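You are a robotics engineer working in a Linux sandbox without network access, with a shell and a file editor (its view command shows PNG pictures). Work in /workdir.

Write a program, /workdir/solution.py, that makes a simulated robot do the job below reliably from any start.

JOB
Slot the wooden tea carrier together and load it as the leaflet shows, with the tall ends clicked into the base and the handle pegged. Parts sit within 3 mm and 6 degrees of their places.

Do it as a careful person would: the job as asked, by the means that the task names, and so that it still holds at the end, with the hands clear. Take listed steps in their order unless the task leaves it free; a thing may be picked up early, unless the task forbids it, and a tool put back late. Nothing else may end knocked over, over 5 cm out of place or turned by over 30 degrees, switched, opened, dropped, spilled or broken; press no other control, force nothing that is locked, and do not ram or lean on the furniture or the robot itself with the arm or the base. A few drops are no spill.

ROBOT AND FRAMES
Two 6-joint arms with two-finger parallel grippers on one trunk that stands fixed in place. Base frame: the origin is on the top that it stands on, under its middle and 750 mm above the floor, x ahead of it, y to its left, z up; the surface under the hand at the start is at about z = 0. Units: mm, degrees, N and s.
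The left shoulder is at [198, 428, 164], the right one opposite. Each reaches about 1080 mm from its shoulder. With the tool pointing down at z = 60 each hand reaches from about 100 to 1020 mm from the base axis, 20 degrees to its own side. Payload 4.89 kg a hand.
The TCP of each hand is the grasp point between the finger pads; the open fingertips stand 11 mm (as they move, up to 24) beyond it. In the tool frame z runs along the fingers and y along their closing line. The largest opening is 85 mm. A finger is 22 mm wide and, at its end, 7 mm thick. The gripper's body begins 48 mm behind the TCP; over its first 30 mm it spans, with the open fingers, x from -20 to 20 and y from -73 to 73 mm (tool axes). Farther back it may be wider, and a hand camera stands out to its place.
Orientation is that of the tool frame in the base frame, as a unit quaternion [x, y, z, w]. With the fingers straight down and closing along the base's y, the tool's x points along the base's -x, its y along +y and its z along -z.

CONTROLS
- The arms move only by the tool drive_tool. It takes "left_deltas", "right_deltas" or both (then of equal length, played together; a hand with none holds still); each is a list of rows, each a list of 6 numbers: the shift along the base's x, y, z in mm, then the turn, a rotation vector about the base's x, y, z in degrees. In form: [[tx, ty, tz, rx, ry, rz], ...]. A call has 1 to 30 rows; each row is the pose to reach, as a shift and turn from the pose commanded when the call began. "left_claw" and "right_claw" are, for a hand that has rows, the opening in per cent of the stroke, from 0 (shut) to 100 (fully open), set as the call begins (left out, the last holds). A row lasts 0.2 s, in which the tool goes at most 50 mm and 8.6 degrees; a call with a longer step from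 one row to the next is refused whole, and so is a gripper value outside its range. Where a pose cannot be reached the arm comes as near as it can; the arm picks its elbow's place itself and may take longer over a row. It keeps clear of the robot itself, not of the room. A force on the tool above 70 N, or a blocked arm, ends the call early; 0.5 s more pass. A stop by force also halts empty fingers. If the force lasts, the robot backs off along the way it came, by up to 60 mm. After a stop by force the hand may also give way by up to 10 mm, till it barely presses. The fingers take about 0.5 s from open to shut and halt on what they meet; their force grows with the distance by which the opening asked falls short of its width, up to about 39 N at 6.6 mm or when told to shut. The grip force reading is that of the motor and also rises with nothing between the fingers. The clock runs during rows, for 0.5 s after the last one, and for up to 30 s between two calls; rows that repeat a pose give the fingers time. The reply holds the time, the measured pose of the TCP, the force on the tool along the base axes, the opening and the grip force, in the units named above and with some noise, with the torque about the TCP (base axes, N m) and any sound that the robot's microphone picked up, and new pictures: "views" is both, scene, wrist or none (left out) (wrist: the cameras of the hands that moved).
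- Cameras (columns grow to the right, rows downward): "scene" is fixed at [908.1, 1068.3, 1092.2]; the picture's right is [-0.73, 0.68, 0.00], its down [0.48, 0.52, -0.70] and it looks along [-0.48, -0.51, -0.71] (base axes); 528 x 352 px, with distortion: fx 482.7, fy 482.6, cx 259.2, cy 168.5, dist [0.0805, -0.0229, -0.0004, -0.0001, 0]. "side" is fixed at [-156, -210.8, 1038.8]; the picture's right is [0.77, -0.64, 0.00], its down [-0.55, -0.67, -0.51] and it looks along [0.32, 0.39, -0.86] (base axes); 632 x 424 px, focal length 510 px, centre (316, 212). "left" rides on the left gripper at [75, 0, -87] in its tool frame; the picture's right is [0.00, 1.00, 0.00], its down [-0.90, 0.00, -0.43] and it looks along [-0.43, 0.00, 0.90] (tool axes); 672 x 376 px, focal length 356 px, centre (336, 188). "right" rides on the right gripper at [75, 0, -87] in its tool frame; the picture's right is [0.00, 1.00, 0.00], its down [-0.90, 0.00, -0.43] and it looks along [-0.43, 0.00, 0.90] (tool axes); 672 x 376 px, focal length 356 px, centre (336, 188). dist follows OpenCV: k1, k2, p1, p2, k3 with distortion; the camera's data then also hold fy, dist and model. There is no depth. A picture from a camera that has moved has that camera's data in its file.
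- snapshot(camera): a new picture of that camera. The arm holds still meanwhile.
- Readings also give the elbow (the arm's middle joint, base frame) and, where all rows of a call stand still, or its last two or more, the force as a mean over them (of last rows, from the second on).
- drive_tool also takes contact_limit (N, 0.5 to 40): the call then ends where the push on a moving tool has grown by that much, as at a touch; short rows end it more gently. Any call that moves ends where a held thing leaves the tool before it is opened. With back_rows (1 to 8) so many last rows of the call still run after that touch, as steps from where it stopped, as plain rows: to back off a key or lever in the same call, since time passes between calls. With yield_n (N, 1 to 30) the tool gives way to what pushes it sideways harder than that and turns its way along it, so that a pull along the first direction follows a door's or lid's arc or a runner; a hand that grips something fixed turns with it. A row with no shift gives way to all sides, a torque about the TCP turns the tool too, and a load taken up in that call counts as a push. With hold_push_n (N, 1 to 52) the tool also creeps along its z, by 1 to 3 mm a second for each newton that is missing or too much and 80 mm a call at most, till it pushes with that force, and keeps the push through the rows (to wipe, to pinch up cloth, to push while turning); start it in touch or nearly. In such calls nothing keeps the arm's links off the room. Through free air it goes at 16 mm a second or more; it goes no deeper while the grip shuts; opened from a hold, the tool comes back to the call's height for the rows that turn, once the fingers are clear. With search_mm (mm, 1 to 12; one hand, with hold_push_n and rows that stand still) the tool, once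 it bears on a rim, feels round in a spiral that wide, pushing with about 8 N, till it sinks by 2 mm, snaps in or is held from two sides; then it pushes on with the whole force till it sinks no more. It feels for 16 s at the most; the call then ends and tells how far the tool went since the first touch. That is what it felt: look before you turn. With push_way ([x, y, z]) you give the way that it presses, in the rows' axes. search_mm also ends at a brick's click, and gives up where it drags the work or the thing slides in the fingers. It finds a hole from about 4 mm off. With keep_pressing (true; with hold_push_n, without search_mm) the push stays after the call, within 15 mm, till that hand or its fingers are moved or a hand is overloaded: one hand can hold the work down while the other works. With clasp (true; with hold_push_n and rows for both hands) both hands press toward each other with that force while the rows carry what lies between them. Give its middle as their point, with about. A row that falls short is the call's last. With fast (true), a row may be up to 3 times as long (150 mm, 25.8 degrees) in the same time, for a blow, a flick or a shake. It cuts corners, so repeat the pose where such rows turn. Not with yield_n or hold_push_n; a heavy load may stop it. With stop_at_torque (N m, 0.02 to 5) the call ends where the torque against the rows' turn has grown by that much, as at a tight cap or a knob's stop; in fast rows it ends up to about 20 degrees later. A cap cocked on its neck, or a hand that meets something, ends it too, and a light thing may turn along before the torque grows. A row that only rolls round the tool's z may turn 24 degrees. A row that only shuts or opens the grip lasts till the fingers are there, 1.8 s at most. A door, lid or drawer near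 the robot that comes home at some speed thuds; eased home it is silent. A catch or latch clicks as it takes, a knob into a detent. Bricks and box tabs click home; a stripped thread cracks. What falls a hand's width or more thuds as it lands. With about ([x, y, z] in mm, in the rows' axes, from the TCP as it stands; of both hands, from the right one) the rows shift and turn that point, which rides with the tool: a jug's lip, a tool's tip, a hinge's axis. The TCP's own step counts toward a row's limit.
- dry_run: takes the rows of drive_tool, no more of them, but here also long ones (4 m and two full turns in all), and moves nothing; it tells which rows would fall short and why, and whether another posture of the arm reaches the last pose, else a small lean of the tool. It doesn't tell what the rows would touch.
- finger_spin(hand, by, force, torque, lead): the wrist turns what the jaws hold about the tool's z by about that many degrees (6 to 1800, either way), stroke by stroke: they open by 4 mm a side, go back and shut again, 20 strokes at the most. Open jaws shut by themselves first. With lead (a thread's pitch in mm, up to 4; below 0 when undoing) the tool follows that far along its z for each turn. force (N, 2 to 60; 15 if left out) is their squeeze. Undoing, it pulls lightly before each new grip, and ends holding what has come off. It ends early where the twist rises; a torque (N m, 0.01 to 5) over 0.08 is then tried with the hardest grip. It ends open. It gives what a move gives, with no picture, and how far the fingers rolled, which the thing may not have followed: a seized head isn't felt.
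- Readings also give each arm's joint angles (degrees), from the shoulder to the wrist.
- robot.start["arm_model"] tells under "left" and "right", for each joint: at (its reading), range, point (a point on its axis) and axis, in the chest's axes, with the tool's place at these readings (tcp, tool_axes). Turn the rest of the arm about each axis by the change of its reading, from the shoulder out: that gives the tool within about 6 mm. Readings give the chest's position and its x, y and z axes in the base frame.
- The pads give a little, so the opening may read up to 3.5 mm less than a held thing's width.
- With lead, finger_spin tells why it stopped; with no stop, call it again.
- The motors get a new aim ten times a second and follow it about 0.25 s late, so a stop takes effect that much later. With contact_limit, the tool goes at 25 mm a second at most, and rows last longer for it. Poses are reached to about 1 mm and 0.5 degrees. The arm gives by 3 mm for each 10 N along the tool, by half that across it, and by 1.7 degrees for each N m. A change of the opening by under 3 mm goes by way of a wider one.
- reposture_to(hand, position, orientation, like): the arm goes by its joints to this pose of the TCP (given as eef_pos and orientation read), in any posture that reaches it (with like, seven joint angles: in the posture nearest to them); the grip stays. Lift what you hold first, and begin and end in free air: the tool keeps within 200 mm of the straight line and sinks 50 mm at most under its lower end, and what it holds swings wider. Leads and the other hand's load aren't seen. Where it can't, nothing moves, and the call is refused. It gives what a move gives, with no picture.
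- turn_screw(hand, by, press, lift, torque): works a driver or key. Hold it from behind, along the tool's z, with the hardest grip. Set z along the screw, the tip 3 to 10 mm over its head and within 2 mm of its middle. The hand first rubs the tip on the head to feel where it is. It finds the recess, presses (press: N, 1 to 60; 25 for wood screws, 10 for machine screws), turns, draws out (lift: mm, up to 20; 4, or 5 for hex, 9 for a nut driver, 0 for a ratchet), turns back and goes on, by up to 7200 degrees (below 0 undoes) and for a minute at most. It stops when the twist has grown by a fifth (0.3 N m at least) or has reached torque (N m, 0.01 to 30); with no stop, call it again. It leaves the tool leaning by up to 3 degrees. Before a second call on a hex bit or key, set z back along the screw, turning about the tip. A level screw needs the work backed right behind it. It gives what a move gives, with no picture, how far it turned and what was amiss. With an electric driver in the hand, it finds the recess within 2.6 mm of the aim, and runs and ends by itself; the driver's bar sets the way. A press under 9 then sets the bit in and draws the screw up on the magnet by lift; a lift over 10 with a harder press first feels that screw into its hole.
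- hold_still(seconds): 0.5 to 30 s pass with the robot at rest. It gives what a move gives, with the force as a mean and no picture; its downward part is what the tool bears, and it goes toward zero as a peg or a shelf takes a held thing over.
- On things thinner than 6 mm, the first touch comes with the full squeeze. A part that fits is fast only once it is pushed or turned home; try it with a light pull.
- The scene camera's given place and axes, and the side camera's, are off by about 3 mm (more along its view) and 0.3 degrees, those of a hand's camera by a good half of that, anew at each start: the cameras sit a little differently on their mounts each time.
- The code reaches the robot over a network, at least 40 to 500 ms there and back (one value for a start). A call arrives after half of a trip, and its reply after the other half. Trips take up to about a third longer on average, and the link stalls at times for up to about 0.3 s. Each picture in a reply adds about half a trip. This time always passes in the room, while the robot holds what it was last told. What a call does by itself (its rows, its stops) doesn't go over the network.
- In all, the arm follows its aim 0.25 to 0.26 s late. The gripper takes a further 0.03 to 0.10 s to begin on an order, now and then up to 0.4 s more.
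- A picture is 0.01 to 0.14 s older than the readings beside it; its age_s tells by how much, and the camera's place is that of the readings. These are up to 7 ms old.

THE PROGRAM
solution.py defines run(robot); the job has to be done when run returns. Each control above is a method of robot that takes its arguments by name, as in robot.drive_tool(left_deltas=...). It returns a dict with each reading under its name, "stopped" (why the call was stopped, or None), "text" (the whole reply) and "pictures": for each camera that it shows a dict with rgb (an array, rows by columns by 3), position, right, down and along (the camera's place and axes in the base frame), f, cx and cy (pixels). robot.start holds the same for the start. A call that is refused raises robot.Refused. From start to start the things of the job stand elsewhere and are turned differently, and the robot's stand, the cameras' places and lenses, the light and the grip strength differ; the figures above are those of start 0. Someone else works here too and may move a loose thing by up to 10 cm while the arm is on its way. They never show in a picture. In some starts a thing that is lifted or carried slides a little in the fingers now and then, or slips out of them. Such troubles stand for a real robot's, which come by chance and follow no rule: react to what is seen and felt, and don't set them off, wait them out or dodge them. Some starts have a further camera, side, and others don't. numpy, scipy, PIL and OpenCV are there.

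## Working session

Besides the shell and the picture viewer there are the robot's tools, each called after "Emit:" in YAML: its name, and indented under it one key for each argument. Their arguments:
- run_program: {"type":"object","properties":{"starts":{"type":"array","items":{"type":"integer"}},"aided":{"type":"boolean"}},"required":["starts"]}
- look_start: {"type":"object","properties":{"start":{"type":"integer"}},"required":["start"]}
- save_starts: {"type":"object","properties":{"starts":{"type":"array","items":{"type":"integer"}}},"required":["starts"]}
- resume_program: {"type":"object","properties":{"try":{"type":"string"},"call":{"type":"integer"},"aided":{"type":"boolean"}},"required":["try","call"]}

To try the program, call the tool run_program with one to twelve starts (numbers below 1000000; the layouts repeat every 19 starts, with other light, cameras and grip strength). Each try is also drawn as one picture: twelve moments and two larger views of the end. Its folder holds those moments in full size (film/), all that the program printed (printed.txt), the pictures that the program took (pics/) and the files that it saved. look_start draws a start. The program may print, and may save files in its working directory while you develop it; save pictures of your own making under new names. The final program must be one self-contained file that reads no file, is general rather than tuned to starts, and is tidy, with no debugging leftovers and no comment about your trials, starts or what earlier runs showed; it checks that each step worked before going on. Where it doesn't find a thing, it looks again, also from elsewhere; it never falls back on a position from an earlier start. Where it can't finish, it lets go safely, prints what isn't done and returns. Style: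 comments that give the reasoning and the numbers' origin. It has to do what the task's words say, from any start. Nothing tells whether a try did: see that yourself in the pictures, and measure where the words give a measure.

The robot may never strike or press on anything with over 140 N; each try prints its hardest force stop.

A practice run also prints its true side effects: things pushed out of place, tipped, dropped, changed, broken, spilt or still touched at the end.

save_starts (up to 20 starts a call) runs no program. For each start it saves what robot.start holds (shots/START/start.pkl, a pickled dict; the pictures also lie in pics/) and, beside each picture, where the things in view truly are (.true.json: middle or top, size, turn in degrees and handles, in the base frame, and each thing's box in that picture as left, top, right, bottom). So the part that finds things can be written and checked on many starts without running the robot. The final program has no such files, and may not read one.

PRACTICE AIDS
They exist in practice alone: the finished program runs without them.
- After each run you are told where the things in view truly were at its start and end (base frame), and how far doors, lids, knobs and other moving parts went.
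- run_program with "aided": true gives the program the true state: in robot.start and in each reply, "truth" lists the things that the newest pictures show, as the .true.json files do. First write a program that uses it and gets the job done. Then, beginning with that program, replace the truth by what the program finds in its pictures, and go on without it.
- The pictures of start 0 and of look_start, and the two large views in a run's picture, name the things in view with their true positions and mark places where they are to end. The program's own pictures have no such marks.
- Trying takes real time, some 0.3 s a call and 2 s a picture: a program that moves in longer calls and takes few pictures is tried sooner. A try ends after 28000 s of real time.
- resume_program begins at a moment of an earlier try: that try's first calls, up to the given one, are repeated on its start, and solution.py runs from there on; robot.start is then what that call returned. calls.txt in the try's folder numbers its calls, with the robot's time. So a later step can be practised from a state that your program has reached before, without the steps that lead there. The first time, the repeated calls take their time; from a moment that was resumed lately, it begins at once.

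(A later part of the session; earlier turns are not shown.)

```bash
cd /workdir; ls runs/033_start72 | grep -v -E '^(truth|state|m[0-9]|c[0-9]|f[0-9])' ; cat dev/lg.sh dev/ms.sh; grep -n -E "GRASP creamer|measured.*creamer|error.*creamer|mend|lower" runs/033_start72/log.txt | sed -n '/creamer/,$p' | cut -c1-260 | head -40
```

```text
calls.txt
film
film.png
log.txt
pics
printed.txt
solution.py
#!/bin/bash
# lg.sh run from to : log lines between two call numbers
awk -v a=$2 -v b=$3 '/^   #[0-9]+ /{n=substr($1,2)+0} n>=a && n<=b' /workdir/runs/$1/log.txt | sed 's/np.float64//g; s/\(left\|right\) joints allow[^]]*]//g; s/stopped in row \([0-9]*\).*tool got/STOP\1/; s/contact_limit/cl/; s/  */ /g' | cut -c1-${4:-170}
#!/bin/bash
# ms.sh run pattern : compact measured/error lines
grep -h "measured\|error c" /workdir/runs/$1/log.txt | grep "$2" | sed 's/  */ /g; s/\[ /[/g; s/ \]/]/g; s/measured //; s/handle bar/bar/; s/ host \[[^]]*\]//; s/ yaw -\?[0-9]*//; s/mine-true/err/' | cut -c1-${3:-200}
809:GRASP creamer [86.3 87.6  0.  12.9 -0.  -0. ] right grip [  3.6   0.   76.8 180.  -15.  180. ] to base [ 0. 37. 18. 90.  0.  0.] drop 0
834: measured m622 creamer 2 slip [-0.4  0.1  0.2  0.6  2.2 -0. ] host [ 0.1 -0.5 -0.5 -0. ] sup [37 57] goal [  1.8  -1.7 134.8   0.2   2.1  -0.6] TRUE [  1.1  41.  182. ] tilt 1 yaw 0 mine-true [ 0.2 -1.2 -1.2] tilt 2.0
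845:  lower True [ 0.2 -0.6  0.3  0.2 -0.1  0.3]
851: error c637 creamer 2 0.81 [ 2.4 -0.5 -0.1 -0.9] sup 0.51 TRUE [ 1.1 39.  46. ] tilt 0 yaw 1 mine-true [-0.7  0.5 -0.2] tilt 0.1
855: error c640 creamer 3 0.74 [ 2.1 -0.5 -0.3  1.4] sup 0.58 TRUE [ 1.1 39.  46. ] tilt 0 yaw 1 mine-true [-0.6  0.2 -0.3] tilt 0.0
858:>> mend creamer 0.74
859:GRASP creamer [ 255.6  201.7   18.3 -178.4    0.    -0. ] right grip [ -0.    0.   74.7 180.    0.  180. ] to base [ 0. 37. 18. 90.  0.  0.] drop 0
876: measured m653 creamer 2 slip [-5.1  0.3 -0.2  1.7  8.7 -0.1] host [ 0.1  0.5 -1.1 -0. ] sup [55 40] goal [-4.5 -3.8  2.3  1.7  8.6 -1.6] TRUE [ 2.1 40.  46. ] tilt 1 yaw 1 mine-true [ 0.5 -2.   1.9] tilt 8.7
880: measured m656 creamer 2 slip [ 0.4  0.5 -0.8  1.3  0.9  0. ] host [-0.3 -0.3  1.1 -0.1] sup [52 42] goal [-1.3 -1.3  2.2 -0.3  9.3 -3.2] TRUE [-1.9 44.  46. ] tilt 1 yaw -1 mine-true [ 1.2 -2.4  1.7] tilt 9.8
884: measured m659 creamer 2 slip [-0.2  0.   0.2  0.2 -0.2  0. ] host [ 0.4  0.2 -1.   0.1] sup [50 46] goal [-0.9 -0.3  3.  -0.9  9.3 -3.4] TRUE [-2.9 44.  46. ] tilt 0 yaw -1 mine-true [ 1.1 -2.   2.5] tilt 9.9
891: error c665 creamer 2 2.54 [ 6.3  4.3 -0.1 -0.2] sup 0.51 TRUE [-3.8 44.  46. ] tilt 0 yaw -1 mine-true [-0.4 -0.7 -0.1] tilt 0.1
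895: error c668 creamer 3 2.57 [ 6.4  4.3 -0.1 -0.4] sup 0.56 TRUE [-3.9 44.  46. ] tilt 0 yaw -1 mine-true [-0.5 -0.6 -0.1] tilt 0.0
897:>> mend creamer 2.57
898:GRASP creamer [251.1 197.   18.6 179.8   0.   -0. ] right grip [ -0.    0.   74.7 180.    0.  180. ] to base [ 0. 37. 18. 90.  0.  0.] drop 0
914: measured m680 creamer 2 slip [-3.  -0.3 -1.4 -3.1  8.4  0.1] host [ 0.1  0.2 -1.2 -0. ] sup [59 27] goal [-2.   7.3  3.9 -0.8  8.3  3. ] TRUE [-2.9 44.  46. ] tilt 0 yaw -1 mine-true [-2.4 -3.7  3.5] tilt 8.8
918: measured m683 creamer 2 slip [-0.2  0.1 -0.9 -0.2  2.1  0. ] host [-0.   0.2 -0.2  0. ] sup [54 28] goal [-4.3  2.   5.5  0.2 10.8  3.4] TRUE [ 2.1 44.  46. ] tilt 1 yaw 0 mine-true [-2.  -4.4  4.7] tilt 11.3
922: measured m686 creamer 2 slip [ 0.5 -0.  -0.1 -0.4  0.2  0. ] host [-0.  -0.2  0.2 -0. ] sup [52 23] goal [-4.6  2.2  5.7  0.2 10.8  3.8] TRUE [ 3.1 44.  46. ] tilt 1 yaw 0 mine-true [-2.9 -4.6  5. ] tilt 11.4
929: error c692 creamer 2 2.17 [ 6.1 -2.3  0.   0.9] sup 0.58 TRUE [ 2.2 43.  46. ] tilt 0 yaw 1 mine-true [ 0.1  0.2 -0. ] tilt 0.1
933: error c695 creamer 3 2.17 [ 6.1 -2.2 -0.   0. ] sup 0.6 TRUE [ 2.2 43.  46. ] tilt 0 yaw 1 mine-true [ 0.   0.2 -0. ] tilt 0.1
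935:>> mend creamer 2.17
936:GRASP creamer [ 251.3  203.5   18.7 -179.8    0.1   -0. ] right grip [ -0.    0.   74.7 180.    0.  180. ] to base [ 0. 37. 18. 90.  0.  0.] drop 0
955: measured m710 creamer 2 slip [-2.2 -0.6 -1.5 -2.8  6.6  0.1] host [-0.1  0.2 -1.3 -0. ] sup [45 32] goal [-0.7 -0.4  3.6  1.4  6.5  2.8] TRUE [ 3.1 43.  46. ] tilt 0 yaw 0 mine-true [-1.  -2.4  3.3] tilt 7.1
959: measured m713 creamer 2 slip [ 1.1 -0.3 -1.  -2.2  1.8  0. ] host [-0.2 -0.2  0.9  0. ] sup [48 31] goal [-3.6  2.8  4.2  0.9  8.3  5. ] TRUE [ 2.1 44.  46. ] tilt 0 yaw 0 mine-true [-1.8 -5.2  3.6] tilt 9.7
963: measured m716 creamer 2 slip [-0.   0.   0.   0.3  0.5  0. ] host [ 0.3  0.5 -0.8 -0. ] sup [48 27] goal [-3.3  1.   5.3  0.4  9.   4.8] TRUE [ 4.1 44.  46. ] tilt 1 yaw -1 mine-true [-2.1 -4.5  4.8] tilt 10.2
970: error c722 creamer 2 2.63 [ 6.7 -4.2 -0.2 -0.3] sup 0.53 TRUE [ 4.2 44.  46. ] tilt 0 yaw 0 mine-true [ 0.  -0.2 -0.2] tilt 0.1
974: error c725 creamer 3 2.68 [ 6.9 -4.2 -0.3 -0.3] sup 0.57 TRUE [ 4.2 44.  46. ] tilt 0 yaw 0 mine-true [ 0.1 -0.1 -0.2] tilt 0.1
1017:  lower True [ 2.6  0.2 -3.9 -0.1 -2.4  0.2]
1030:>> mend lid 0.62
1084: error c803 creamer 2 2.43 [ 6.  -4.1  0.2 -1.9] sup 0.63 TRUE [ 5.1 44.  46. ] tilt 0 yaw 0 mine-true [-1.  -1.   0.2] tilt 0.0
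1087: error c805 creamer 3 2.4 [ 5.9 -4.1  0.3  0.2] sup 0.64 TRUE [ 5.1 44.  46. ] tilt 0 yaw 0 mine-true [-0.9 -1.1  0.3] tilt 0.0
1090:>> mend cup 0.57
```

```bash
cd /workdir; ls runs/033_start72/film | head -40; ls runs/033_start72/pics | tail -4; cat dev/tr.py
```

```text
00_0s.png
01_40s.png
02_107s.png
03_160s.png
04_254s.png
05_360s.png
06_556s.png
07_768s.png
08_946s.png
09_1108s.png
10_1364s.png
11_1537s.png
890_left.json
890_left.png
893_right.json
893_right.png
"tr.py run name from to : truth of things whose name contains `name` at snapshots"
import pickle,glob,sys,re
run,name,a,b=sys.argv[1],sys.argv[2],int(sys.argv[3]),int(sys.argv[4]); last={}
zmin=float(sys.argv[5]) if len(sys.argv)>5 else -1
for n in sorted(int(re.findall(r'\d+',f.split('/')[-1])[0]) for f in glob.glob(f'runs/{run}/truth_*.pkl')):
    if a<=n<=b:
        t=[(x['centre'],x['yaw'],x['tilt']) for x in pickle.load(open(f'runs/{run}/truth_{n}.pkl','rb')) if name in x['name'] and x['centre'][2]>zmin]
        if t and t!=last: print(n,*t); last=t
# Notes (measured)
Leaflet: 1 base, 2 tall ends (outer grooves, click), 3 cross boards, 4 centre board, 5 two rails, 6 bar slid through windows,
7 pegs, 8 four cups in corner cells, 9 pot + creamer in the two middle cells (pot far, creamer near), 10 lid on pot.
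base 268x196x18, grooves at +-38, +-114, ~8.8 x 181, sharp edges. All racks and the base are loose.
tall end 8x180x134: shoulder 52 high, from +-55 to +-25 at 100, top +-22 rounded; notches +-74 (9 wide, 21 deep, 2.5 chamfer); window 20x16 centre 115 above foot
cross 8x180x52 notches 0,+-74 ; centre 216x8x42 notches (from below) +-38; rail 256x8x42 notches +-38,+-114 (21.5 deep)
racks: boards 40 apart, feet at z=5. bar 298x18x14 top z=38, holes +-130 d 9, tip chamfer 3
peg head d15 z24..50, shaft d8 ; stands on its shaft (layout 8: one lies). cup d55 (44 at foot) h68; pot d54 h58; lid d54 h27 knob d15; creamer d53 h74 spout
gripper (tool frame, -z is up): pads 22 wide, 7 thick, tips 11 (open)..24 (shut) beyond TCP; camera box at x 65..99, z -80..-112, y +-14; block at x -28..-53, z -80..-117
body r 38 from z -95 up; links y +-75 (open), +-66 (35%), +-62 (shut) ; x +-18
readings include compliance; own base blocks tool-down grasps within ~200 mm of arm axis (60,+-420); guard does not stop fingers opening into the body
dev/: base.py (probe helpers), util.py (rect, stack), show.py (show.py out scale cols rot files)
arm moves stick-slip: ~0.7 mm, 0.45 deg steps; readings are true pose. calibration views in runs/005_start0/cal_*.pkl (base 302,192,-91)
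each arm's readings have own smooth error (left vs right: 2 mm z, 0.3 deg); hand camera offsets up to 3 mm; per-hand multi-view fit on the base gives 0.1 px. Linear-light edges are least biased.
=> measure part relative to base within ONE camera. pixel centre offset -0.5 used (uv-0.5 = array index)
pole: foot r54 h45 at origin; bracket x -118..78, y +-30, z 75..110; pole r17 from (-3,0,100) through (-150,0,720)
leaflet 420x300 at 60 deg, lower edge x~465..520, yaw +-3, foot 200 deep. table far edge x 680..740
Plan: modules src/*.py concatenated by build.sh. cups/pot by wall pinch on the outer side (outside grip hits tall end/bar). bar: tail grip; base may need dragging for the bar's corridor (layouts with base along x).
## 22 Dec 13:10
src: a_geometry b_arms c_motion d_vision e_find f_eyes g_plan h_job. Survey+calibrate works on real sim (run 011, state_41.pkl). shots/N/found.pkl = found layout (dev/vt.py layout(n)); dev/p1.py = offline plan check.
dev/state.py: Counting, save_state, load_state, shot; ./blob.sh runs/X CALL -> dev/blob.py (BLOB, CALL) for resume.
Offline infeasible so far: creamer turn (1,15), bar corridor (8,13), lying peg (8), near-base things (8 creamer,10 lid,11 bar+peg,13 peg,17 pot)
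```

```bash
cd /workdir; dev/lg.sh 033_start69 380 440 230 | grep -v snap | head -70
```

```text
 confirm peg True [ 0.4 -0.4 -0. ] 0.77
 #381 t657 l 6 [470.1 548.9 81. ] F [-0.2 0.1 1.2] gap 33.5 
 confirm peg True [-0.4 -0.1 0. ] 0.61
 #383 t658 l 2 [470.6 546.1 82.4] F [ 0.1 -0.4 0.2] gap 33.5 
 #384 t660 l 2 [471.1 547.5 82.4] F [0.2 0.1 0. ] gap 33.5 
 #385 t661 l 2 [469.5 547.7 82.5] F [-0.3 -0.3 0.2] gap 33.5 
 #386 t663 l 8 {'cl': 5} [470.2 547.9 51.8] F [ 0.5 -0.5 -0.4] gap 33.5 
 #387 t664 l 1 {'left_claw': 0.0} [470.2 547.8 51.9] F [-0.4 0.4 0. ] gap 14.8 
 grasped at [467.6 549.3 -0. 0. -0. 0. ] hold off [-0. 0. 0.5 0. -0.1 0. ]
 #388 t666 l 5 [470.2 548.7 81.5] F [-0.4 -0.5 -0.2] gap 14.8 
 #389 t668 l 6 [470.7 548.3 217.5] F [-0.3 0.2 -0.1] gap 14.8 
== step at #389 real 687s cpu 53s
 #390 t669 r 1 [ 16.9 -199.2 637.2] F [ 0.5 -0.5 0. ] gap 16.2 
 #391 t671 l 14 [481.4 297.7 217.6] F [-0.2 -0.3 0. ] gap 0.1 heard: thud stopped in row 9 (left hand): the held thing left the tool; the commanded pose is now the measured one
>> Trouble: the peg slipped out of the left hand.
== step at #391 real 689s cpu 53s
 #392 t674 l 8 [460.6 384. 412.6] F [-0.1 0.3 -0.1] gap 0.1 
 #394 t675 r 1 [ 16.9 -199.2 637.2] F [ 0.3 -1.1 -0.7] gap 16.2 
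 #395 t678 l 9 [493.4 146.8 245.5] F [-0.1 0. 0.2] gap 0.1 
 confirm peg False [0. 0. 0.] 0.13
 #397 t681 l 14 [455.1 622.8 413.5] F [0. 0.8 0.1] gap 0.1 
 #399 t683 r 1 [ 16.9 -199.2 637.2] F [0.6 0. 0. ] gap 16.2 
 #400 t686 l 11 [517.1 342.2 210. ] F [ 0.4 -0.3 0. ] gap 0.1 
 confirm peg False [0. 0. 0.] 0.18
 #402 t690 l 16 [269.8 400.5 436. ] F [ 0.2 0.2 -0.5] gap 0.1 
 #404 t692 r 1 [ 16.9 -199.2 637.2] F [ 0.3 -0.4 -0.3] gap 16.2 
 #405 t694 l 10 [474.2 379.8 212. ] F [-0.3 0.8 -0.1] gap 0.1 
 confirm peg True [ 0. -7.2 0. ] 0.51
== step at #406 real 707s cpu 55s
GRASP peg [180.6 333.1 -0. -0. 0. 0. ] right grip [ -3. 0. 51. 180. 0. 180.] to handle bar [-130. 0. -10. 0. 0. 0.] drop 0
 #407 t701 r 1 {'right_claw': 38.8235294117647} [ 16.9 -199.2 637.2] F [1.4 1.6 0.3] gap 33.2 
 #408 t706 l 20 [ 19.1 200.3 643.6] F [ 0.6 -0.1 0.1] gap 0.1 
 #409 t710 r 19 [180.2 332.1 183.7] F [ 0.2 -0.4 -0.1] gap 33.2 
 confirm peg True [ 0.9 -1. 0. ] 0.76
 #411 t712 r 6 [182.6 330.7 76.1] F [-0.9 -1.2 -0.2] gap 33.2 
 confirm peg True [-0.1 -0.1 0. ] 0.56
 #413 t714 r 2 [181.9 329.1 79.6] F [-0.4 0.1 0.7] gap 33.2 
 #414 t716 r 8 {'cl': 5} [181.2 328.9 49. ] F [-0.4 -0.1 0.1] gap 33.2 
 #415 t717 r 1 {'right_claw': 0.0} [181.1 328.9 49.1] F [-0.3 0.1 -0.4] gap 14.9 
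 grasped at [181.5 331.9 -0. -0. -0. -0. ] hold off [0.2 0. 0.2 0. 0.2 0. ]
 #416 t718 r 5 [180.2 328.9 79.6] F [ 0.5 -0.1 0.6] gap 14.9 
 #417 t720 r 6 [180.3 328.8 212.2] F [-0.2 -0.4 -0.6] gap 14.9 
== step at #417 real 728s cpu 60s
 #418 t723 r 10 [358.3 83.2 213. ] F [ 0. -0.8 0.8] gap 14.9 
 confirm base True [-1.3 -0.2 0.1] 0.75
 #420 t724 r 1 [359.2 82.2 210.2] F [-0.7 0. 0.2] gap 14.9 
 #421 t726 r 3 {'cl': 3} [358.7 82.8 196.8] F [-0.7 -0.2 0. ] gap 14.9 
 #422 t729 l 13 [246.2 115. 281.8] F [ 0.9 -0.8 0.3] gap 0.1 
 measured m424 peg 2 slip [-0.8 -0.1 -0.2 0. 0.6 0. ] host [-0.1 0.3 0.5 0. ] sup [34 44] goal [ 1.2 0.9 42.3 0.1 0.8 0.2] TRUE [-128.6 1.3 164. ] tilt 0 yaw -27 mine-true [ 0.2 -0.7 -0.4] tilt 0.8
 #425 t731 r 1 {'cl': 3} [359.2 82. 197. ] F [-0.6 -0.1 -0.4] gap 14.9 
 #426 t732 r 2 [359. 80.4 200. ] F [ 0.4 0.8 -0.1] gap 14.9 
 #427 t736 r 17 {'cl': 8} [358.3 80. 166.1] F [-0.7 0.2 -0.9] gap 14.9 
 #428 t739 r 8 {'cl': 4} [358. 79.9 154.5] F [ 0.3 -0.5 1.6] gap 14.9 STOP8
 peg True [-0.7 1.4 0.2 0.1 0.2 -0.1]
 #429 t740 r 1 {'right_claw': 28.235294117647058} [357.5 79.5 154.4] F [-0.5 0.3 -0.5] gap 23.8 
 #430 t742 r 6 [358.4 79.2 183.2] F [ 0.3 -0.5 0.5] gap 23.8 
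 #431 t742 r 1 [358.3 79.3 188.6] F [-0.6 1.3 0. ] gap 23.8 
 #432 t743 r 1 {'right_claw': 0.0} [358.3 79.3 188.5] F [-0.1 -0.5 0.4] gap 0.0 
 #433 t744 r 1 [359. 84.3 188.3] F [-0.9 -0.2 0. ] gap 0.0 
 #434 t746 r 11 {'cl': 3} [358.8 83.9 179.2] F [0.6 0.3 0.2] gap 0.0 STOP7
 #435 t747 r 1 [358.9 83.9 187.9] F [0.7 1.1 0.7] gap 0.0 
 peg top 2.1
>> The peg is in its place.
== step at #435 real 751s cpu 61s
>> Trouble: no hand can bring the peg to its place.
== step at #435 real 796s cpu 95s
>> Trouble: no hand can bring the peg to its place.
== step at #435 real 844s cpu 130s
>> Trouble: no hand can bring the peg to its place.
== step at #435 real 886s cpu 165s
```

```bash
cd /workdir; ls runs/033_start69/pics | tail -22 | tr '\n' ' '; cat dev/sheet.py; python3 dev/sheet.py 1.5 1 runs/033_start69/pics/$(ls runs/033_start69/pics | grep -E '^4(0[0-9])_left.png' | tail -1)
```

```text
439_left.json 439_left.png 442_left.json 442_left.png 444_left.json 444_left.png 447_left.json 447_left.png 449_left.json 449_left.png 453_left.json 453_left.png 457_right.json 457_right.png 459_right.json 459_right.png 466_right.json 466_right.png 470_left.json 470_left.png 471_right.json 471_right.png import sys,cv2,numpy as np
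# usage: sheet.py scale cols files...
s,c=float(sys.argv[1]),int(sys.argv[2]); ims=[cv2.imread(f) for f in sys.argv[3:]]
ims=[cv2.resize(i,None,fx=s,fy=s,interpolation=cv2.INTER_AREA) for i in ims]
for i,f in zip(ims,sys.argv[3:]): cv2.putText(i,f.split('/')[-1],(4,16),0,.5,(0,255,255))
H,W=max(i.shape[0] for i in ims),max(i.shape[1] for i in ims)
ims=[np.pad(i,((0,H-i.shape[0]+2),(0,W-i.shape[1]+2),(0,0))) for i in ims]
while len(ims)%c: ims.append(0*ims[0])
cv2.imwrite('/workdir/v/sv.png',np.vstack([np.hstack(ims[k:k+c]) for k in range(0,len(ims),c)]))
```

```bash
cd /workdir; python3 dev/sheet.py 1 2 runs/033_start69/pics/453_left.png runs/033_start69/pics/449_left.png; echo ok
```

```text
ok
```

View /workdir/v/sv.png

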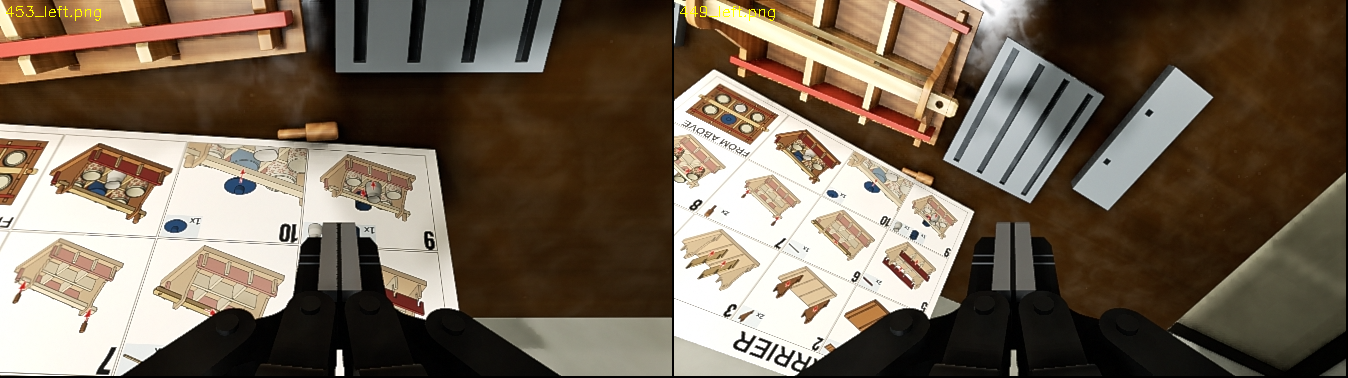

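```bash
cd /workdir; dev/lg.sh 033_start71 640 680 200 | grep -v -E "snap|confirm" | head -40; echo ......; dev/lg.sh 033_start71 68 150 200 | grep -E "fallen|Trouble|GRASP|thud|#7[0-4] "
```

```text
 #640 t1219 r 6 [314.6 207.1 122.8] F [0.6 0.3 0.1] gap 12.6 
 #641 t1220 r 4 [314.4 207.5 190. ] F [-0.8 0.1 0. ] gap 12.6 
 error c643 cup 2 0.25 [ 0.3 0.7 0. -0. ] sup 0.73 TRUE [-75.7 -37.5 43. ] tilt 0 yaw 15 mine-true [ 0.1 -0.1 0.1] tilt 0.1
>> The cup is in its place.
== step at #643 real 1190s cpu 202s
GRASP cup [ 216.3 -249.6 -0. 0. -0. -0. ] left grip [ 4.6 24.6 76. -0. 15. 180. ] to base [76. 37. 18. 0. 0. 0.] drop 0
 #644 t1223 l 1 {'left_claw': 25.88235294117647} [ 71.1 261.9 416.2] F [-0.5 0.3 -0.6] gap 22.4 
 #645 t1228 r 19 [ 18.8 -199.8 640.6] F [0.1 0.1 0.3] gap 12.6 
 #646 t1232 l 17 [ 212.6 -276.8 190.2] F [0.3 0.7 0. ] gap 22.4 
 #648 t1234 l 6 [ 212.3 -276.7 100.7] F [ 0. -0.3 0.7] gap 22.4 
 #650 t1236 l 2 [ 211.1 -274.9 100.8] F [0.3 0.5 0.1] gap 22.4 
 #651 t1238 l 7 {'cl': 5} [ 211. -274. 75.5] F [0.5 0.4 0.1] gap 22.4 
 #652 t1239 l 1 {'left_claw': 0.0} [ 211.1 -274.1 75.6] F [ 0. -0.1 0.2] gap 6.5 
 grasped at [ 216. -250.6 0. -0. -0. 0. ] hold off [-0.4 0. -0.2 0. 0.2 0. ]
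 #653 t1240 l 4 [ 211.5 -274.6 100.8] F [ 0. 0.8 -0.3] gap 6.5 
 #654 t1242 l 6 [ 211.1 -274.2 238.7] F [-0.2 -0.2 -0.5] gap 0.0 heard: thud
>> Trouble: the cup slipped out of the left hand.
== step at #654 real 1205s cpu 204s
 #655 t1243 l 7 [ 211. -274.3 238.5] F [-0.5 -0.7 0. ] gap 0.0 stopped in row 1 (left hand): the held thing left the tool; the commanded pose is now the measured one
>> Trouble: the left hand was stopped on its way: stopped in row 1 (left hand): the held thing left the tool; the commanded pose is now the measured one.
== step at #655 real 1206s cpu 204s
 #656 t1245 l 7 [ 246.4 -159.8 412.5] F [ 0.3 -0.3 0.6] gap 0.0 
 #658 t1249 r 14 [ 274.2 -331.8 628.4] F [ 0.2 0.1 -0.5] gap 12.6 
 #659 t1253 r 14 [ 350. -340.7 435.9] F [ 0.1 -1. -0.4] gap 12.6 
 #661 t1256 l 11 [390.2 31.5 435.7] F [-0.3 -1. -0.2] gap 0.0 
 fallen f662 cup 3 score 0.79 cpu 2 [ 237. -227.6 26.6] tilt 82 TRUE [238.0, -229.0, 27.0] tilt 82 yaw -15.0 mine-true [-1. 1.4 -0.4]
 #663 t1262 r 14 [ 240.1 -285.5 640.6] F [-0.2 -0.3 0. ] gap 12.6 
 #664 t1264 l 11 [ 181.6 -216. 240.4] F [-0.3 0.3 0.4] gap 0.0 
 #666 t1270 l 21 [ 260.1 -293. 240.7] F [0.4 0.1 0.5] gap 0.0 
 #668 t1274 l 16 [ 367.8 -109.7 436.6] F [-0.7 -0.1 0.5] gap 0.0 
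 #669 t1278 l 16 [ 81. 198.3 642.5] F [-0.1 0.6 -0.2] gap 0.0 
 #670 t1282 r 18 [ 277.5 -175.4 241.9] F [ 0.3 -0.3 -0.1] gap 12.6 
 fallen f671 cup 3 score 0.76 cpu 1 [ 237.3 -227.6 26.6] tilt 82 TRUE [238.0, -229.0, 27.0] tilt 82 yaw -15.0 mine-true [-0.7 1.4 -0.4]
== step at #671 real 1238s cpu 208s
GRASP cup [ 233.3 -261. 21.7 -96.8 -81.7 -0. ] right grip [ 11.1 0. 68.7 180. -45. 180. ] to base [76. 37. 18. 0. 0. 0.] drop 0
 #672 t1286 r 1 {'right_claw': 85.88235294117646} [ 277.6 -175.5 242. ] F [ 0.7 -0.1 0.1] gap 73.1 
 #673 t1287 l 1 [ 81.4 198. 642.4] F [ 0.1 -0.8 0.6] gap 0.0 
 #674 t1289 r 9 [ 269.4 -167. 199.8] F [0.1 0.1 0.2] gap 73.1 
 #676 t1292 r 6 [ 271.3 -168.2 75.3] F [ 0.5 1. -0.6] gap 73.1 
 #678 t1293 r 2 [ 268.2 -169.6 75.7] F [ 0.5 0.6 -0.3] gap 73.1 
......
 #70 t144 l 1 {'left_claw': 0.0} [323.7 465.6 122.7] F [ 0.5 -0.5 0.9] gap 7.9 
 #71 t145 l 6 [323.3 465.4 173.5] F [ 0.2 0.1 -0.4] gap 7.9 
 #72 t147 l 5 [323.7 464.9 282.9] F [-0.4 0.4 -0.2] gap 7.9 
== step at #72 real 157s cpu 21s
 #73 t148 r 1 [ 80.4 -196.7 634.8] F [-0.2 0.2 -1.1] gap 16.6 
 #74 t150 l 14 [311.1 340.9 282.5] F [ 1. 0.6 -0.7] gap 0.0 stopped in row 7 (left hand): the held thing left the tool; the commanded pose is now the measured one
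>> Trouble: the tall end slipped out of the left hand.
== step at #74 real 160s cpu 21s
 fallen f80 tall end 3 score 0.23 cpu 3 [354.1 345.3 57.8] tilt 129 None
 fallen f85 tall end 5 score 0.18 cpu 4 [329.7 332.6 85.5] tilt 166 None
 fallen f95 tall end 10 score 0.58 cpu 42 [ 633.8 -154.3 183.1] tilt 134 None
 fallen f103 tall end 3 score 0.26 cpu 1 [ 650.7 -172. 63.2] tilt 111 None
 fallen f105 tall end 14 score 0.63 cpu 60 [-117.2 112.2 162.5] tilt 103 None
 fallen f117 tall end 3 score 0.28 cpu 1 [-164.4 93.5 32.5] tilt 138 None
>> Trouble: the tall end is nowhere to be seen.
 fallen f123 tall end 3 score 0.26 cpu 2 [354.8 345.9 63.9] tilt 123 None
 fallen f132 tall end 3 score 0.22 cpu 1 [355.8 357.1 43.2] tilt 131 None
 fallen f132 tall end 6 score 0.55 cpu 4 [320.8 455.4 83.7] tilt 0 None
 fallen f140 tall end 3 score 0.59 cpu 1 [321. 455.3 83.8] tilt 0 None
GRASP tall end [321.2 455.5 16.8 2.2 -0.1 0.1] left grip [ 0. -0. 118. -0. 0. 180.] to base [114. 0. 8. 90. 0. 0.] drop 0
```

```bash
cd /workdir
for r in runs/032_* runs/033_*; do grep -h " fallen f" $r/log.txt | sed "s/  */ /g; s/\[ /[/g; s/ \]/]/g; s/ fallen /${r#runs/0} /; s/_start/:/; s/ cpu [0-9]*//; s/\.0,/,/g; s/\.0\]/]/; s/score //; s/ yaw [-0-9.]*//; s/mine-true/e/" ; done | awk '{print}' | cut -c1-130; cat dev/vt.py | head -60
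```

```text
32:57 f130 handle bar 3 0.83 [485. 115.6 9.] tilt 1 TRUE [485, 116, 7] tilt 180 e [-0. -0.4 2.]
32:57 f139 handle bar 3 0.85 [485. 115.8 7.1] tilt 1 TRUE [485, 116, 7] tilt 180 e [-0. -0.2 0.1]
32:57 f269 peg 3 0.73 [239.2 636.5 50.2] tilt 2 TRUE [239, 637, 49] tilt 0 e [0.2 -0.5 1.2]
32:57 f278 peg 3 0.78 [239.1 636.3 48.1] tilt 1 TRUE [239, 637, 49] tilt 0 e [0.1 -0.7 -0.9]
32:57 f335 peg 3 0.58 [431.4 62.4 9.9] tilt 93 TRUE [431, 64, 8] tilt 90 e [0.4 -1.6 1.9]
32:57 f345 peg 3 0.54 [430.7 62.4 7.] tilt 90 TRUE [431, 64, 8] tilt 90 e [-0.3 -1.6 -1.]
32:58 f121 handle bar 3 0.67 [297.2 213.5 53.7] tilt 144 TRUE [299, 213, 52] tilt 40 e [-1.8 0.5 1.7]
32:58 f130 handle bar 3 0.71 [300. 213.7 53.3] tilt 143 TRUE [299, 213, 52] tilt 40 e [1. 0.7 1.3]
32:58 f252 peg 3 0.30 [296.6 -227. 25.9] tilt 142 TRUE [306, -216, 130] tilt 0 e [-9.4 -11. -104.1]
32:58 f261 peg 3 0.20 [311.4 -250.5 84.6] tilt 52 TRUE [306, -216, 130] tilt 0 e [5.4 -34.5 -45.4]
32:58 f261 peg 6 0.12 [276.8 -212.4 18.] tilt 79 TRUE [306, -216, 130] tilt 0 e [-29.2 3.6 -112.]
32:58 f269 peg 10 0.32 [259.2 -589.2 21.3] tilt 10 TRUE [306, -216, 130] tilt 0 e [-46.8 -373.2 -108.7]
32:58 f277 peg 3 0.11 [282.2 -620.2 23.1] tilt 158 TRUE [306, -216, 130] tilt 0 e [-23.8 -404.2 -106.9]
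32:58 f279 peg 14 0.17 [-89.6 646.7 -2.5] tilt 101 TRUE [412, -93, 25] tilt 0 e [-501.6 739.7 -27.5]
32:58 f285 peg 3 0.41 [312.3 -221.4 1.9] tilt 102 TRUE [306, -216, 130] tilt 0 e [6.3 -5.4 -128.1]
32:58 f294 peg 3 0.35 [307. -220.1 4.7] tilt 104 TRUE [306, -216, 130] tilt 0 e [1. -4.1 -125.3]
32:58 f294 peg 6 0.38 [307.7 -220.3 3.7] tilt 100 TRUE [306, -216, 130] tilt 0 e [1.7 -4.3 -126.3]
32:58 f294 peg 6 0.38 [308. -220.2 3.5] tilt 99 TRUE [306, -216, 130] tilt 0 e [2. -4.2 -126.5]
32:58 f302 peg 10 0.23 [548.3 666. 59.2] tilt 17 TRUE [412, -93, 25] tilt 0 e [136.3 759. 34.2]
32:58 f310 peg 14 0.00 [355.4 870.2 95.7] tilt 164 TRUE [412, -93, 25] tilt 0 e [-56.6 963.2 70.7]
32:58 f316 peg 3 0.36 [327.2 -171.8 68.2] tilt 24 TRUE [306, -216, 130] tilt 0 e [21.2 44.2 -61.8]
32:58 f325 peg 3 0.40 [318. -161.8 46.2] tilt 19 TRUE [306, -216, 130] tilt 0 e [12. 54.2 -83.8]
32:58 f341 peg 3 0.38 [309.9 -221.9 3.1] tilt 104 TRUE [306, -216, 130] tilt 0 e [3.9 -5.9 -126.9]
32:58 f341 peg 3 0.42 [308.3 -222. 3.2] tilt 103 TRUE [306, -216, 130] tilt 0 e [2.3 -6. -126.8]
32:59 f55 tall end 3 0.32 [371.3 288.1 63.1] tilt 134 None
32:59 f64 tall end 3 0.22 [394.6 305.1 47.4] tilt 138 None
32:59 f64 tall end 6 0.52 [415.3 150.4 84.5] tilt 0 None
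32:59 f72 tall end 3 0.59 [415.5 150.4 85.4] tilt 0 None
32:59 f125 tall end 3 0.77 [209. 187.3 22.1] tilt 90 None
32:59 f134 tall end 3 0.73 [210. 186.5 22.1] tilt 90 None
32:59 f222 cross board 3 0.64 [332. 211. 44.] tilt 179 TRUE [333, 210, 44] tilt 2 e [-1. 1. -0.]
32:59 f231 cross board 3 0.59 [332.8 210.4 43.8] tilt 2 TRUE [333, 210, 44] tilt 2 e [-0.2 0.4 -0.2]
32:59 f288 cross board 3 0.86 [336.2 261.8 16.9] tilt 101 TRUE [338, 261, 17] tilt 101 e [-1.8 0.8 -0.1]
32:59 f297 cross board 3 0.87 [337.9 261.1 17.] tilt 101 TRUE [338, 261, 17] tilt 101 e [-0.1 0.1 0.]
32:60 f114 handle bar 3 0.86 [361. -128.6 42.5] tilt 98 TRUE [361, -128, 43] tilt 99 e [-0. -0.6 -0.5]
32:60 f123 handle bar 3 0.77 [360.6 -129.1 42.2] tilt 99 TRUE [361, -128, 43] tilt 99 e [-0.4 -1.1 -0.8]
32:61 f52 centre board 3 0.70 [380.4 -205.9 25.7] tilt 3 TRUE [380, -204, 26] tilt 0 e [0.4 -1.9 -0.3]
32:61 f60 centre board 3 0.62 [383.7 -201.3 17.] tilt 4 TRUE [380, -204, 26] tilt 0 e [3.7 2.7 -9.]
32:61 f84 centre board 3 0.74 [377.7 -200.8 42.2] tilt 3 TRUE [331, 104, 22] tilt 90 e [46.7 -304.8 20.2]
32:61 f92 centre board 3 0.60 [385.3 -213.6 37.1] tilt 16 TRUE [331, 104, 22] tilt 90 e [54.3 -317.6 15.1]
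32:61 f110 centre board 3 0.58 [377.7 -182.9 18.3] tilt 5 TRUE [331, 104, 22] tilt 90 e [46.7 -286.9 -3.7]
32:61 f119 centre board 3 0.56 [385.3 -211.5 35.3] tilt 17 TRUE [331, 104, 22] tilt 90 e [54.3 -315.5 13.3]
32:61 f142 side rail 3 0.74 [466.3 -125.1 38.7] tilt 1 TRUE [467, -123, 37] tilt 0 e [-0.7 -2.1 1.7]
32:61 f151 side rail 3 0.49 [464.1 -136.6 43.9] tilt 17 TRUE [467, -123, 37] tilt 0 e [-2.9 -13.6 6.9]
32:62 f51 centre board 3 0.48 [354.6 -40.1 57.2] tilt 22 TRUE [354, -41, 39] tilt 0 e [0.6 0.9 18.2]
32:62 f59 centre board 3 0.51 [358.5 -38.9 29.2] tilt 3 TRUE [354, -41, 39] tilt 0 e [4.5 2.1 -9.8]
32:62 f112 side rail 3 0.57 [349.5 -239.9 18.5] tilt 93 TRUE [357, -315, 20] tilt 90 e [-7.5 75.1 -1.5]
32:62 f121 side rail 3 0.48 [348.9 -239.6 19.5] tilt 91 TRUE [357, -315, 20] tilt 90 e [-8.1 75.4 -0.5]
32:62 f141 side rail 3 0.72 [357. -315.7 19.6] tilt 90 TRUE [357, -315, 20] tilt 90 e [0. -0.7 -0.4]
32:62 f150 side rail 3 0.74 [357.4 -315. 20.3] tilt 91 TRUE [357, -315, 20] tilt 90 e [0.4 0. 0.3]
32:62 f176 side rail 3 0.88 [473.7 -27.9 6.9] tilt 94 TRUE [473, -28, 7] tilt 98 e [0.7 0.1 -0.1]
32:62 f185 side rail 3 0.81 [474.3 -28.1 7.2] tilt 99 TRUE [473, -28, 7] tilt 98 e [1.3 -0.1 0.2]
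32:62 f201 side rail 3 0.84 [474.2 -28.3 6.2] tilt 99 TRUE [473, -28, 6] tilt 97 e [1.2 -0.3 0.2]
32:62 f210 side rail 3 0.80 [474.1 -27.9 6.9] tilt 97 TRUE [473, -28, 6] tilt 97 e [1.1 0.1 0.9]
32:62 f226 side rail 3 0.87 [473.9 -28. 3.2] tilt 92 TRUE [474, -28, 4] tilt 90 e [-0.1 -0. -0.8]
32:62 f235 side rail 3 0.81 [474.3 -27.9 4.1] tilt 90 TRUE [474, -28, 4] tilt 90 e [0.3 0.1 0.1]
32:63 f115 handle bar 3 0.85 [311.6 411.9 32.5] tilt 88 TRUE [313, 412, 33] tilt 90 e [-1.4 -0.1 -0.5]
32:63 f125 handle bar 3 0.85 [312.2 411.9 33.1] tilt 89 TRUE [313, 412, 33] tilt 90 e [-0.8 -0.1 0.1]
32:63 f343 peg 3 0.44 [411.8 -169. 11.1] tilt 93 TRUE [412, -170, 8] tilt 90 e [-0.2 1. 3.1]
32:63 f352 peg 3 0.35 [411.9 -170.4 6.2] tilt 82 TRUE [412, -170, 8] tilt 90 e [-0.1 -0.4 -1.8]
32:63 f352 peg 6 0.43 [412.3 -170.1 8.] tilt 93 TRUE [412, -170, 8] tilt 90 e [0.3 -0.1 -0.]
32:63 f361 peg 3 0.39 [411.6 -170. 6.4] tilt 74 TRUE [412, -170, 8] tilt 90 e [-0.4 -0. -1.6]
32:64 f56 centre board 3 0.56 [295. 184.4 38.5] tilt 0 TRUE [294, 187, 39] tilt 0 e [1. -2.6 -0.5]
32:64 f64 centre board 3 0.64 [293.6 186.6 38.6] tilt 0 TRUE [294, 187, 39] tilt 0 e [-0.4 -0.4 -0.4]
32:64 f122 side rail 3 0.23 [182.5 173.3 132.7] tilt 52 TRUE [219, 187, 39] tilt 0 e [-36.5 -13.7 93.7]
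32:64 f126 side rail 5 0.41 [220.6 185.9 41.] tilt 1 TRUE [219, 187, 39] tilt 0 e [1.6 -1.1 2.]
32:64 f135 side rail 3 0.37 [232.7 189.7 67.6] tilt 17 TRUE [219, 187, 39] tilt 0 e [13.7 2.7 28.6]
32:64 f139 side rail 10 0.39 [438.9 -529.6 150.9] tilt 88 TRUE [471, -115, 26] tilt 0 e [-32.1 -414.6 124.9]
32:64 f149 side rail 3 -0.00 [469.4 -546.9 -22.6] tilt 165 TRUE [471, -115, 26] tilt 0 e [-1.6 -431.9 -48.6]
32:64 f152 side rail 14 0.00 [-95.1 -636.2 161.8] tilt 162 TRUE [471, -115, 26] tilt 0 e [-566.1 -521.2 135.8]
32:64 f158 side rail 3 0.52 [221.4 184.1 37.4] tilt 0 TRUE [219, 187, 39] tilt 0 e [2.4 -2.9 -1.6]
32:64 f167 side rail 3 0.37 [215.9 189.1 32.5] tilt 23 TRUE [219, 187, 39] tilt 0 e [-3.1 2.1 -6.5]
32:64 f167 side rail 6 0.40 [221.2 188.3 40.] tilt 4 TRUE [219, 187, 39] tilt 0 e [2.2 1.3 1.]
32:64 f176 side rail 3 0.36 [216. 189.1 32.2] tilt 23 TRUE [219, 187, 39] tilt 0 e [-3. 2.1 -6.8]
32:64 f178 side rail 10 0.00 [521. 834.6 57.4] tilt 87 TRUE [219, 187, 39] tilt 0 e [302. 647.6 18.4]
32:64 f186 side rail 14 0.00 [630.8 -629.3 -0.3] tilt 14 TRUE [471, -115, 26] tilt 0 e [159.8 -514.3 -26.3]
32:64 f192 side rail 3 0.39 [219.2 190.8 49.4] tilt 4 TRUE [219, 187, 39] tilt 0 e [0.2 3.8 10.4]
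32:64 f201 side rail 3 0.48 [231. 180.8 71.5] tilt 17 TRUE [219, 187, 39] tilt 0 e [12. -6.2 32.5]
32:64 f214 side rail 3 0.50 [220.5 184. 36.3] tilt 3 TRUE [219, 187, 39] tilt 0 e [1.5 -3. -2.7]
32:64 f224 side rail 3 0.37 [221.5 196.8 31.1] tilt 8 TRUE [219, 187, 39] tilt 0 e [2.5 9.8 -7.9]
32:64 f224 side rail 6 0.47 [219.8 187.3 38.7] tilt 1 TRUE [219, 187, 39] tilt 0 e [0.8 0.3 -0.3]
32:64 f234 side rail 3 0.41 [219.2 188.4 32.] tilt 15 TRUE [219, 187, 39] tilt 0 e [0.2 1.4 -7.]
32:64 f251 side rail 3 0.43 [219.2 195.2 50.1] tilt 2 TRUE [219, 187, 39] tilt 0 e [0.2 8.2 11.1]
32:64 f260 side rail 3 0.32 [220.8 187.9 34.2] tilt 13 TRUE [219, 187, 39] tilt 0 e [1.8 0.9 -4.8]
32:64 f260 side rail 6 0.30 [220.8 187.4 31.5] tilt 12 TRUE [219, 187, 39] tilt 0 e [1.8 0.4 -7.5]
32:64 f269 side rail 3 0.41 [232.5 183.5 71.] tilt 22 TRUE [219, 187, 39] tilt 0 e [13.5 -3.5 32.]
32:64 f305 side rail 3 0.31 [368.1 30.2 126.] tilt 84 TRUE [368, 184, 39] tilt 0 e [0.1 -153.8 87.]
32:64 f314 side rail 3 0.00 [404.5 -18.2 117.] tilt 126 TRUE [368, 184, 39] tilt 0 e [36.5 -202.2 78.]
32:64 f314 side rail 6 0.25 [373.8 171.1 18.5] tilt 8 TRUE [368, 184, 39] tilt 0 e [5.8 -12.9 -20.5]
32:64 f323 side rail 3 0.54 [372.6 183.6 38.5] tilt 10 TRUE [368, 184, 39] tilt 0 e [4.6 -0.4 -0.5]
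33:68 f235 side rail 3 0.71 [454.7 -168.7 16.5] tilt 105 TRUE [456, -170, 15] tilt 106 e [-1.3 1.3 1.5]
33:68 f244 side rail 3 0.80 [455.8 -169.7 14.7] tilt 106 TRUE [456, -170, 15] tilt 106 e [-0.2 0.3 -0.3]
33:71 f80 tall end 3 0.23 [354.1 345.3 57.8] tilt 129 None
33:71 f85 tall end 5 0.18 [329.7 332.6 85.5] tilt 166 None
33:71 f95 tall end 10 0.58 [633.8 -154.3 183.1] tilt 134 None
33:71 f103 tall end 3 0.26 [650.7 -172. 63.2] tilt 111 None
33:71 f105 tall end 14 0.63 [-117.2 112.2 162.5] tilt 103 None
33:71 f117 tall end 3 0.28 [-164.4 93.5 32.5] tilt 138 None
33:71 f123 tall end 3 0.26 [354.8 345.9 63.9] tilt 123 None
33:71 f132 tall end 3 0.22 [355.8 357.1 43.2] tilt 131 None
33:71 f132 tall end 6 0.55 [320.8 455.4 83.7] tilt 0 None
33:71 f140 tall end 3 0.59 [321. 455.3 83.8] tilt 0 None
33:71 f662 cup 3 0.79 [237. -227.6 26.6] tilt 82 TRUE [238, -229, 27] tilt 82 e [-1. 1.4 -0.4]
33:71 f671 cup 3 0.76 [237.3 -227.6 26.6] tilt 82 TRUE [238, -229, 27] tilt 82 e [-0.7 1.4 -0.4]
import sys, glob, pickle, time
src=''.join(open(f).read() for f in sorted(glob.glob('/workdir/src/*.py')))
exec(src)
np.set_printoptions(precision=2, suppress=True, linewidth=170)
def load(f): return pickle.load(open(f,'rb'))
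class FakeRobot:
    def __init__(s,n=0): s.start=load(f'/workdir/shots/{n}/start.pkl')
    class Refused(Exception): pass
def view_of(f, rig):
    d=load(f); rig.read(d['read']); p=d['pic']
    arm=min(rig.arms,key=lambda a:norm(a.tool[:3,3]-p['position']))
    arm.tool=moved(camera_pose(p)@inv(arm.lens),arm.level*Z)
    return View(arm,rig.other(arm),p)
SH={'grooved base':BASE,'tall end':TALL_END,'cross board':CROSS,'centre board':CENTRE,'side rail':RAIL,'handle bar':BAR,'locking peg':PEG,'flowered tea cup':CUP,'steel creamer':CREAMER,'blue sugar pot':POT,'blue pot lid':LID}
def draw(view, members, things=(), s=2, crop=None, gain=1.0):
    im=(255*(view.rgb[:,:,::-1]/255.)**(1/gain)).astype(np.uint8)
    im=cv2.resize(im,None,fx=s,fy=s,interpolation=cv2.INTER_CUBIC)
    P,T,E=edges_in(view,list(members),things)
    uv=(view.project(P)+.5)*s-.5
    for p in uv: cv2.circle(im,tuple(np.round(p*8).astype(int)),6,(0,255,0),-1,cv2.LINE_AA,3)
    if crop is not None and len(uv):
        a=np.maximum(uv.min(0)-crop*s,0).astype(int); b=(uv.max(0)+crop*s).astype(int); im=im[a[1]:b[1],a[0]:b[0]]
    return np.ascontiguousarray(im[::-1,::-1])
def sheet(ims,name,width=1600):
    rows=[];row=[];w=0
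    for i in ims:
        if row and w+i.shape[1]>width: rows.append(row);row=[];w=0
        row.append(i);w+=i.shape[1]+3
    rows.append(row)
    rows=[np.hstack([np.pad(i,((0,max(j.shape[0] for j in r)-i.shape[0]+3),(0,3),(0,0))) for i in r]) for r in rows]
    W=max(r.shape[1] for r in rows)
    cv2.imwrite(f'/workdir/v/{name}.png',np.vstack([np.pad(r,((0,0),(0,W-r.shape[1]),(0,0))) for r in rows]))
def pp(T): return np.r_[T[:3,3],Rotation.from_matrix(T[:3,:3]).as_euler('ZYX',degrees=True)]
exec(open('/workdir/dev/truth.py').read())
def pic_of(png):
    p=json.load(open(png[:-4]+'.json')); p=p.get('camera',p); p={k:np.array(v) if isinstance(v,list) else v for k,v in p.items()}
    p['rgb']=cv2.imread(png)[:,:,::-1].copy(); return p
def survey_of(n):
    d=sorted(glob.glob(f'/workdir/runs/007_start{n}')+glob.glob(f'/workdir/runs/010_start{n}'))[-1]
    rb=FakeRobot(n); rig=Rig(rb); views=[]
    for a in rig.arms: a.tool=moved(a.tool,(420-a.tool[2,3])*Z); a.q=a.solve(a.tool)[0]
    for f in sorted(glob.glob(d+'/pics/*.png')):
        if '/000_' in f: continue
        arm=[a for a in rig.arms if a.name in f.split('/')[-1]][0]
        p=dict(rb.start['pictures'][arm.name]); p.update(pic_of(f))
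        arm.tool=camera_pose(p)@inv(arm.lens); arm.q=arm.solve(arm.tool)[0]
        views.append(View(arm,rig.other(arm),p))
    return rig,views
def layout(n):
    "the things of a layout, from the survey's finds"
    KN={k.shape.name:k for k in KITS}; things=[]
    for name,T in load(f'/workdir/shots/{n}/found.pkl'):
        if name=='creamer': T=[t for t in kit_from_truth(truth_of(n)) if t.shape is CREAMER][0].pose
        things+=[Thing(LEAFLET,T)] if name=='leaflet' else KN[name].at(T)
    return things
```

```bash
cd /workdir; python3 dev/sheet.py 0.4 3 runs/032_start64/f122_{0,1,2}.jpg runs/032_start64/f135_{0,1,2}.jpg runs/033_start71/f80_{0,1,2}.jpg runs/032_start62/f59_{0,1,2}.jpg; echo ok
```

```text
ok
```

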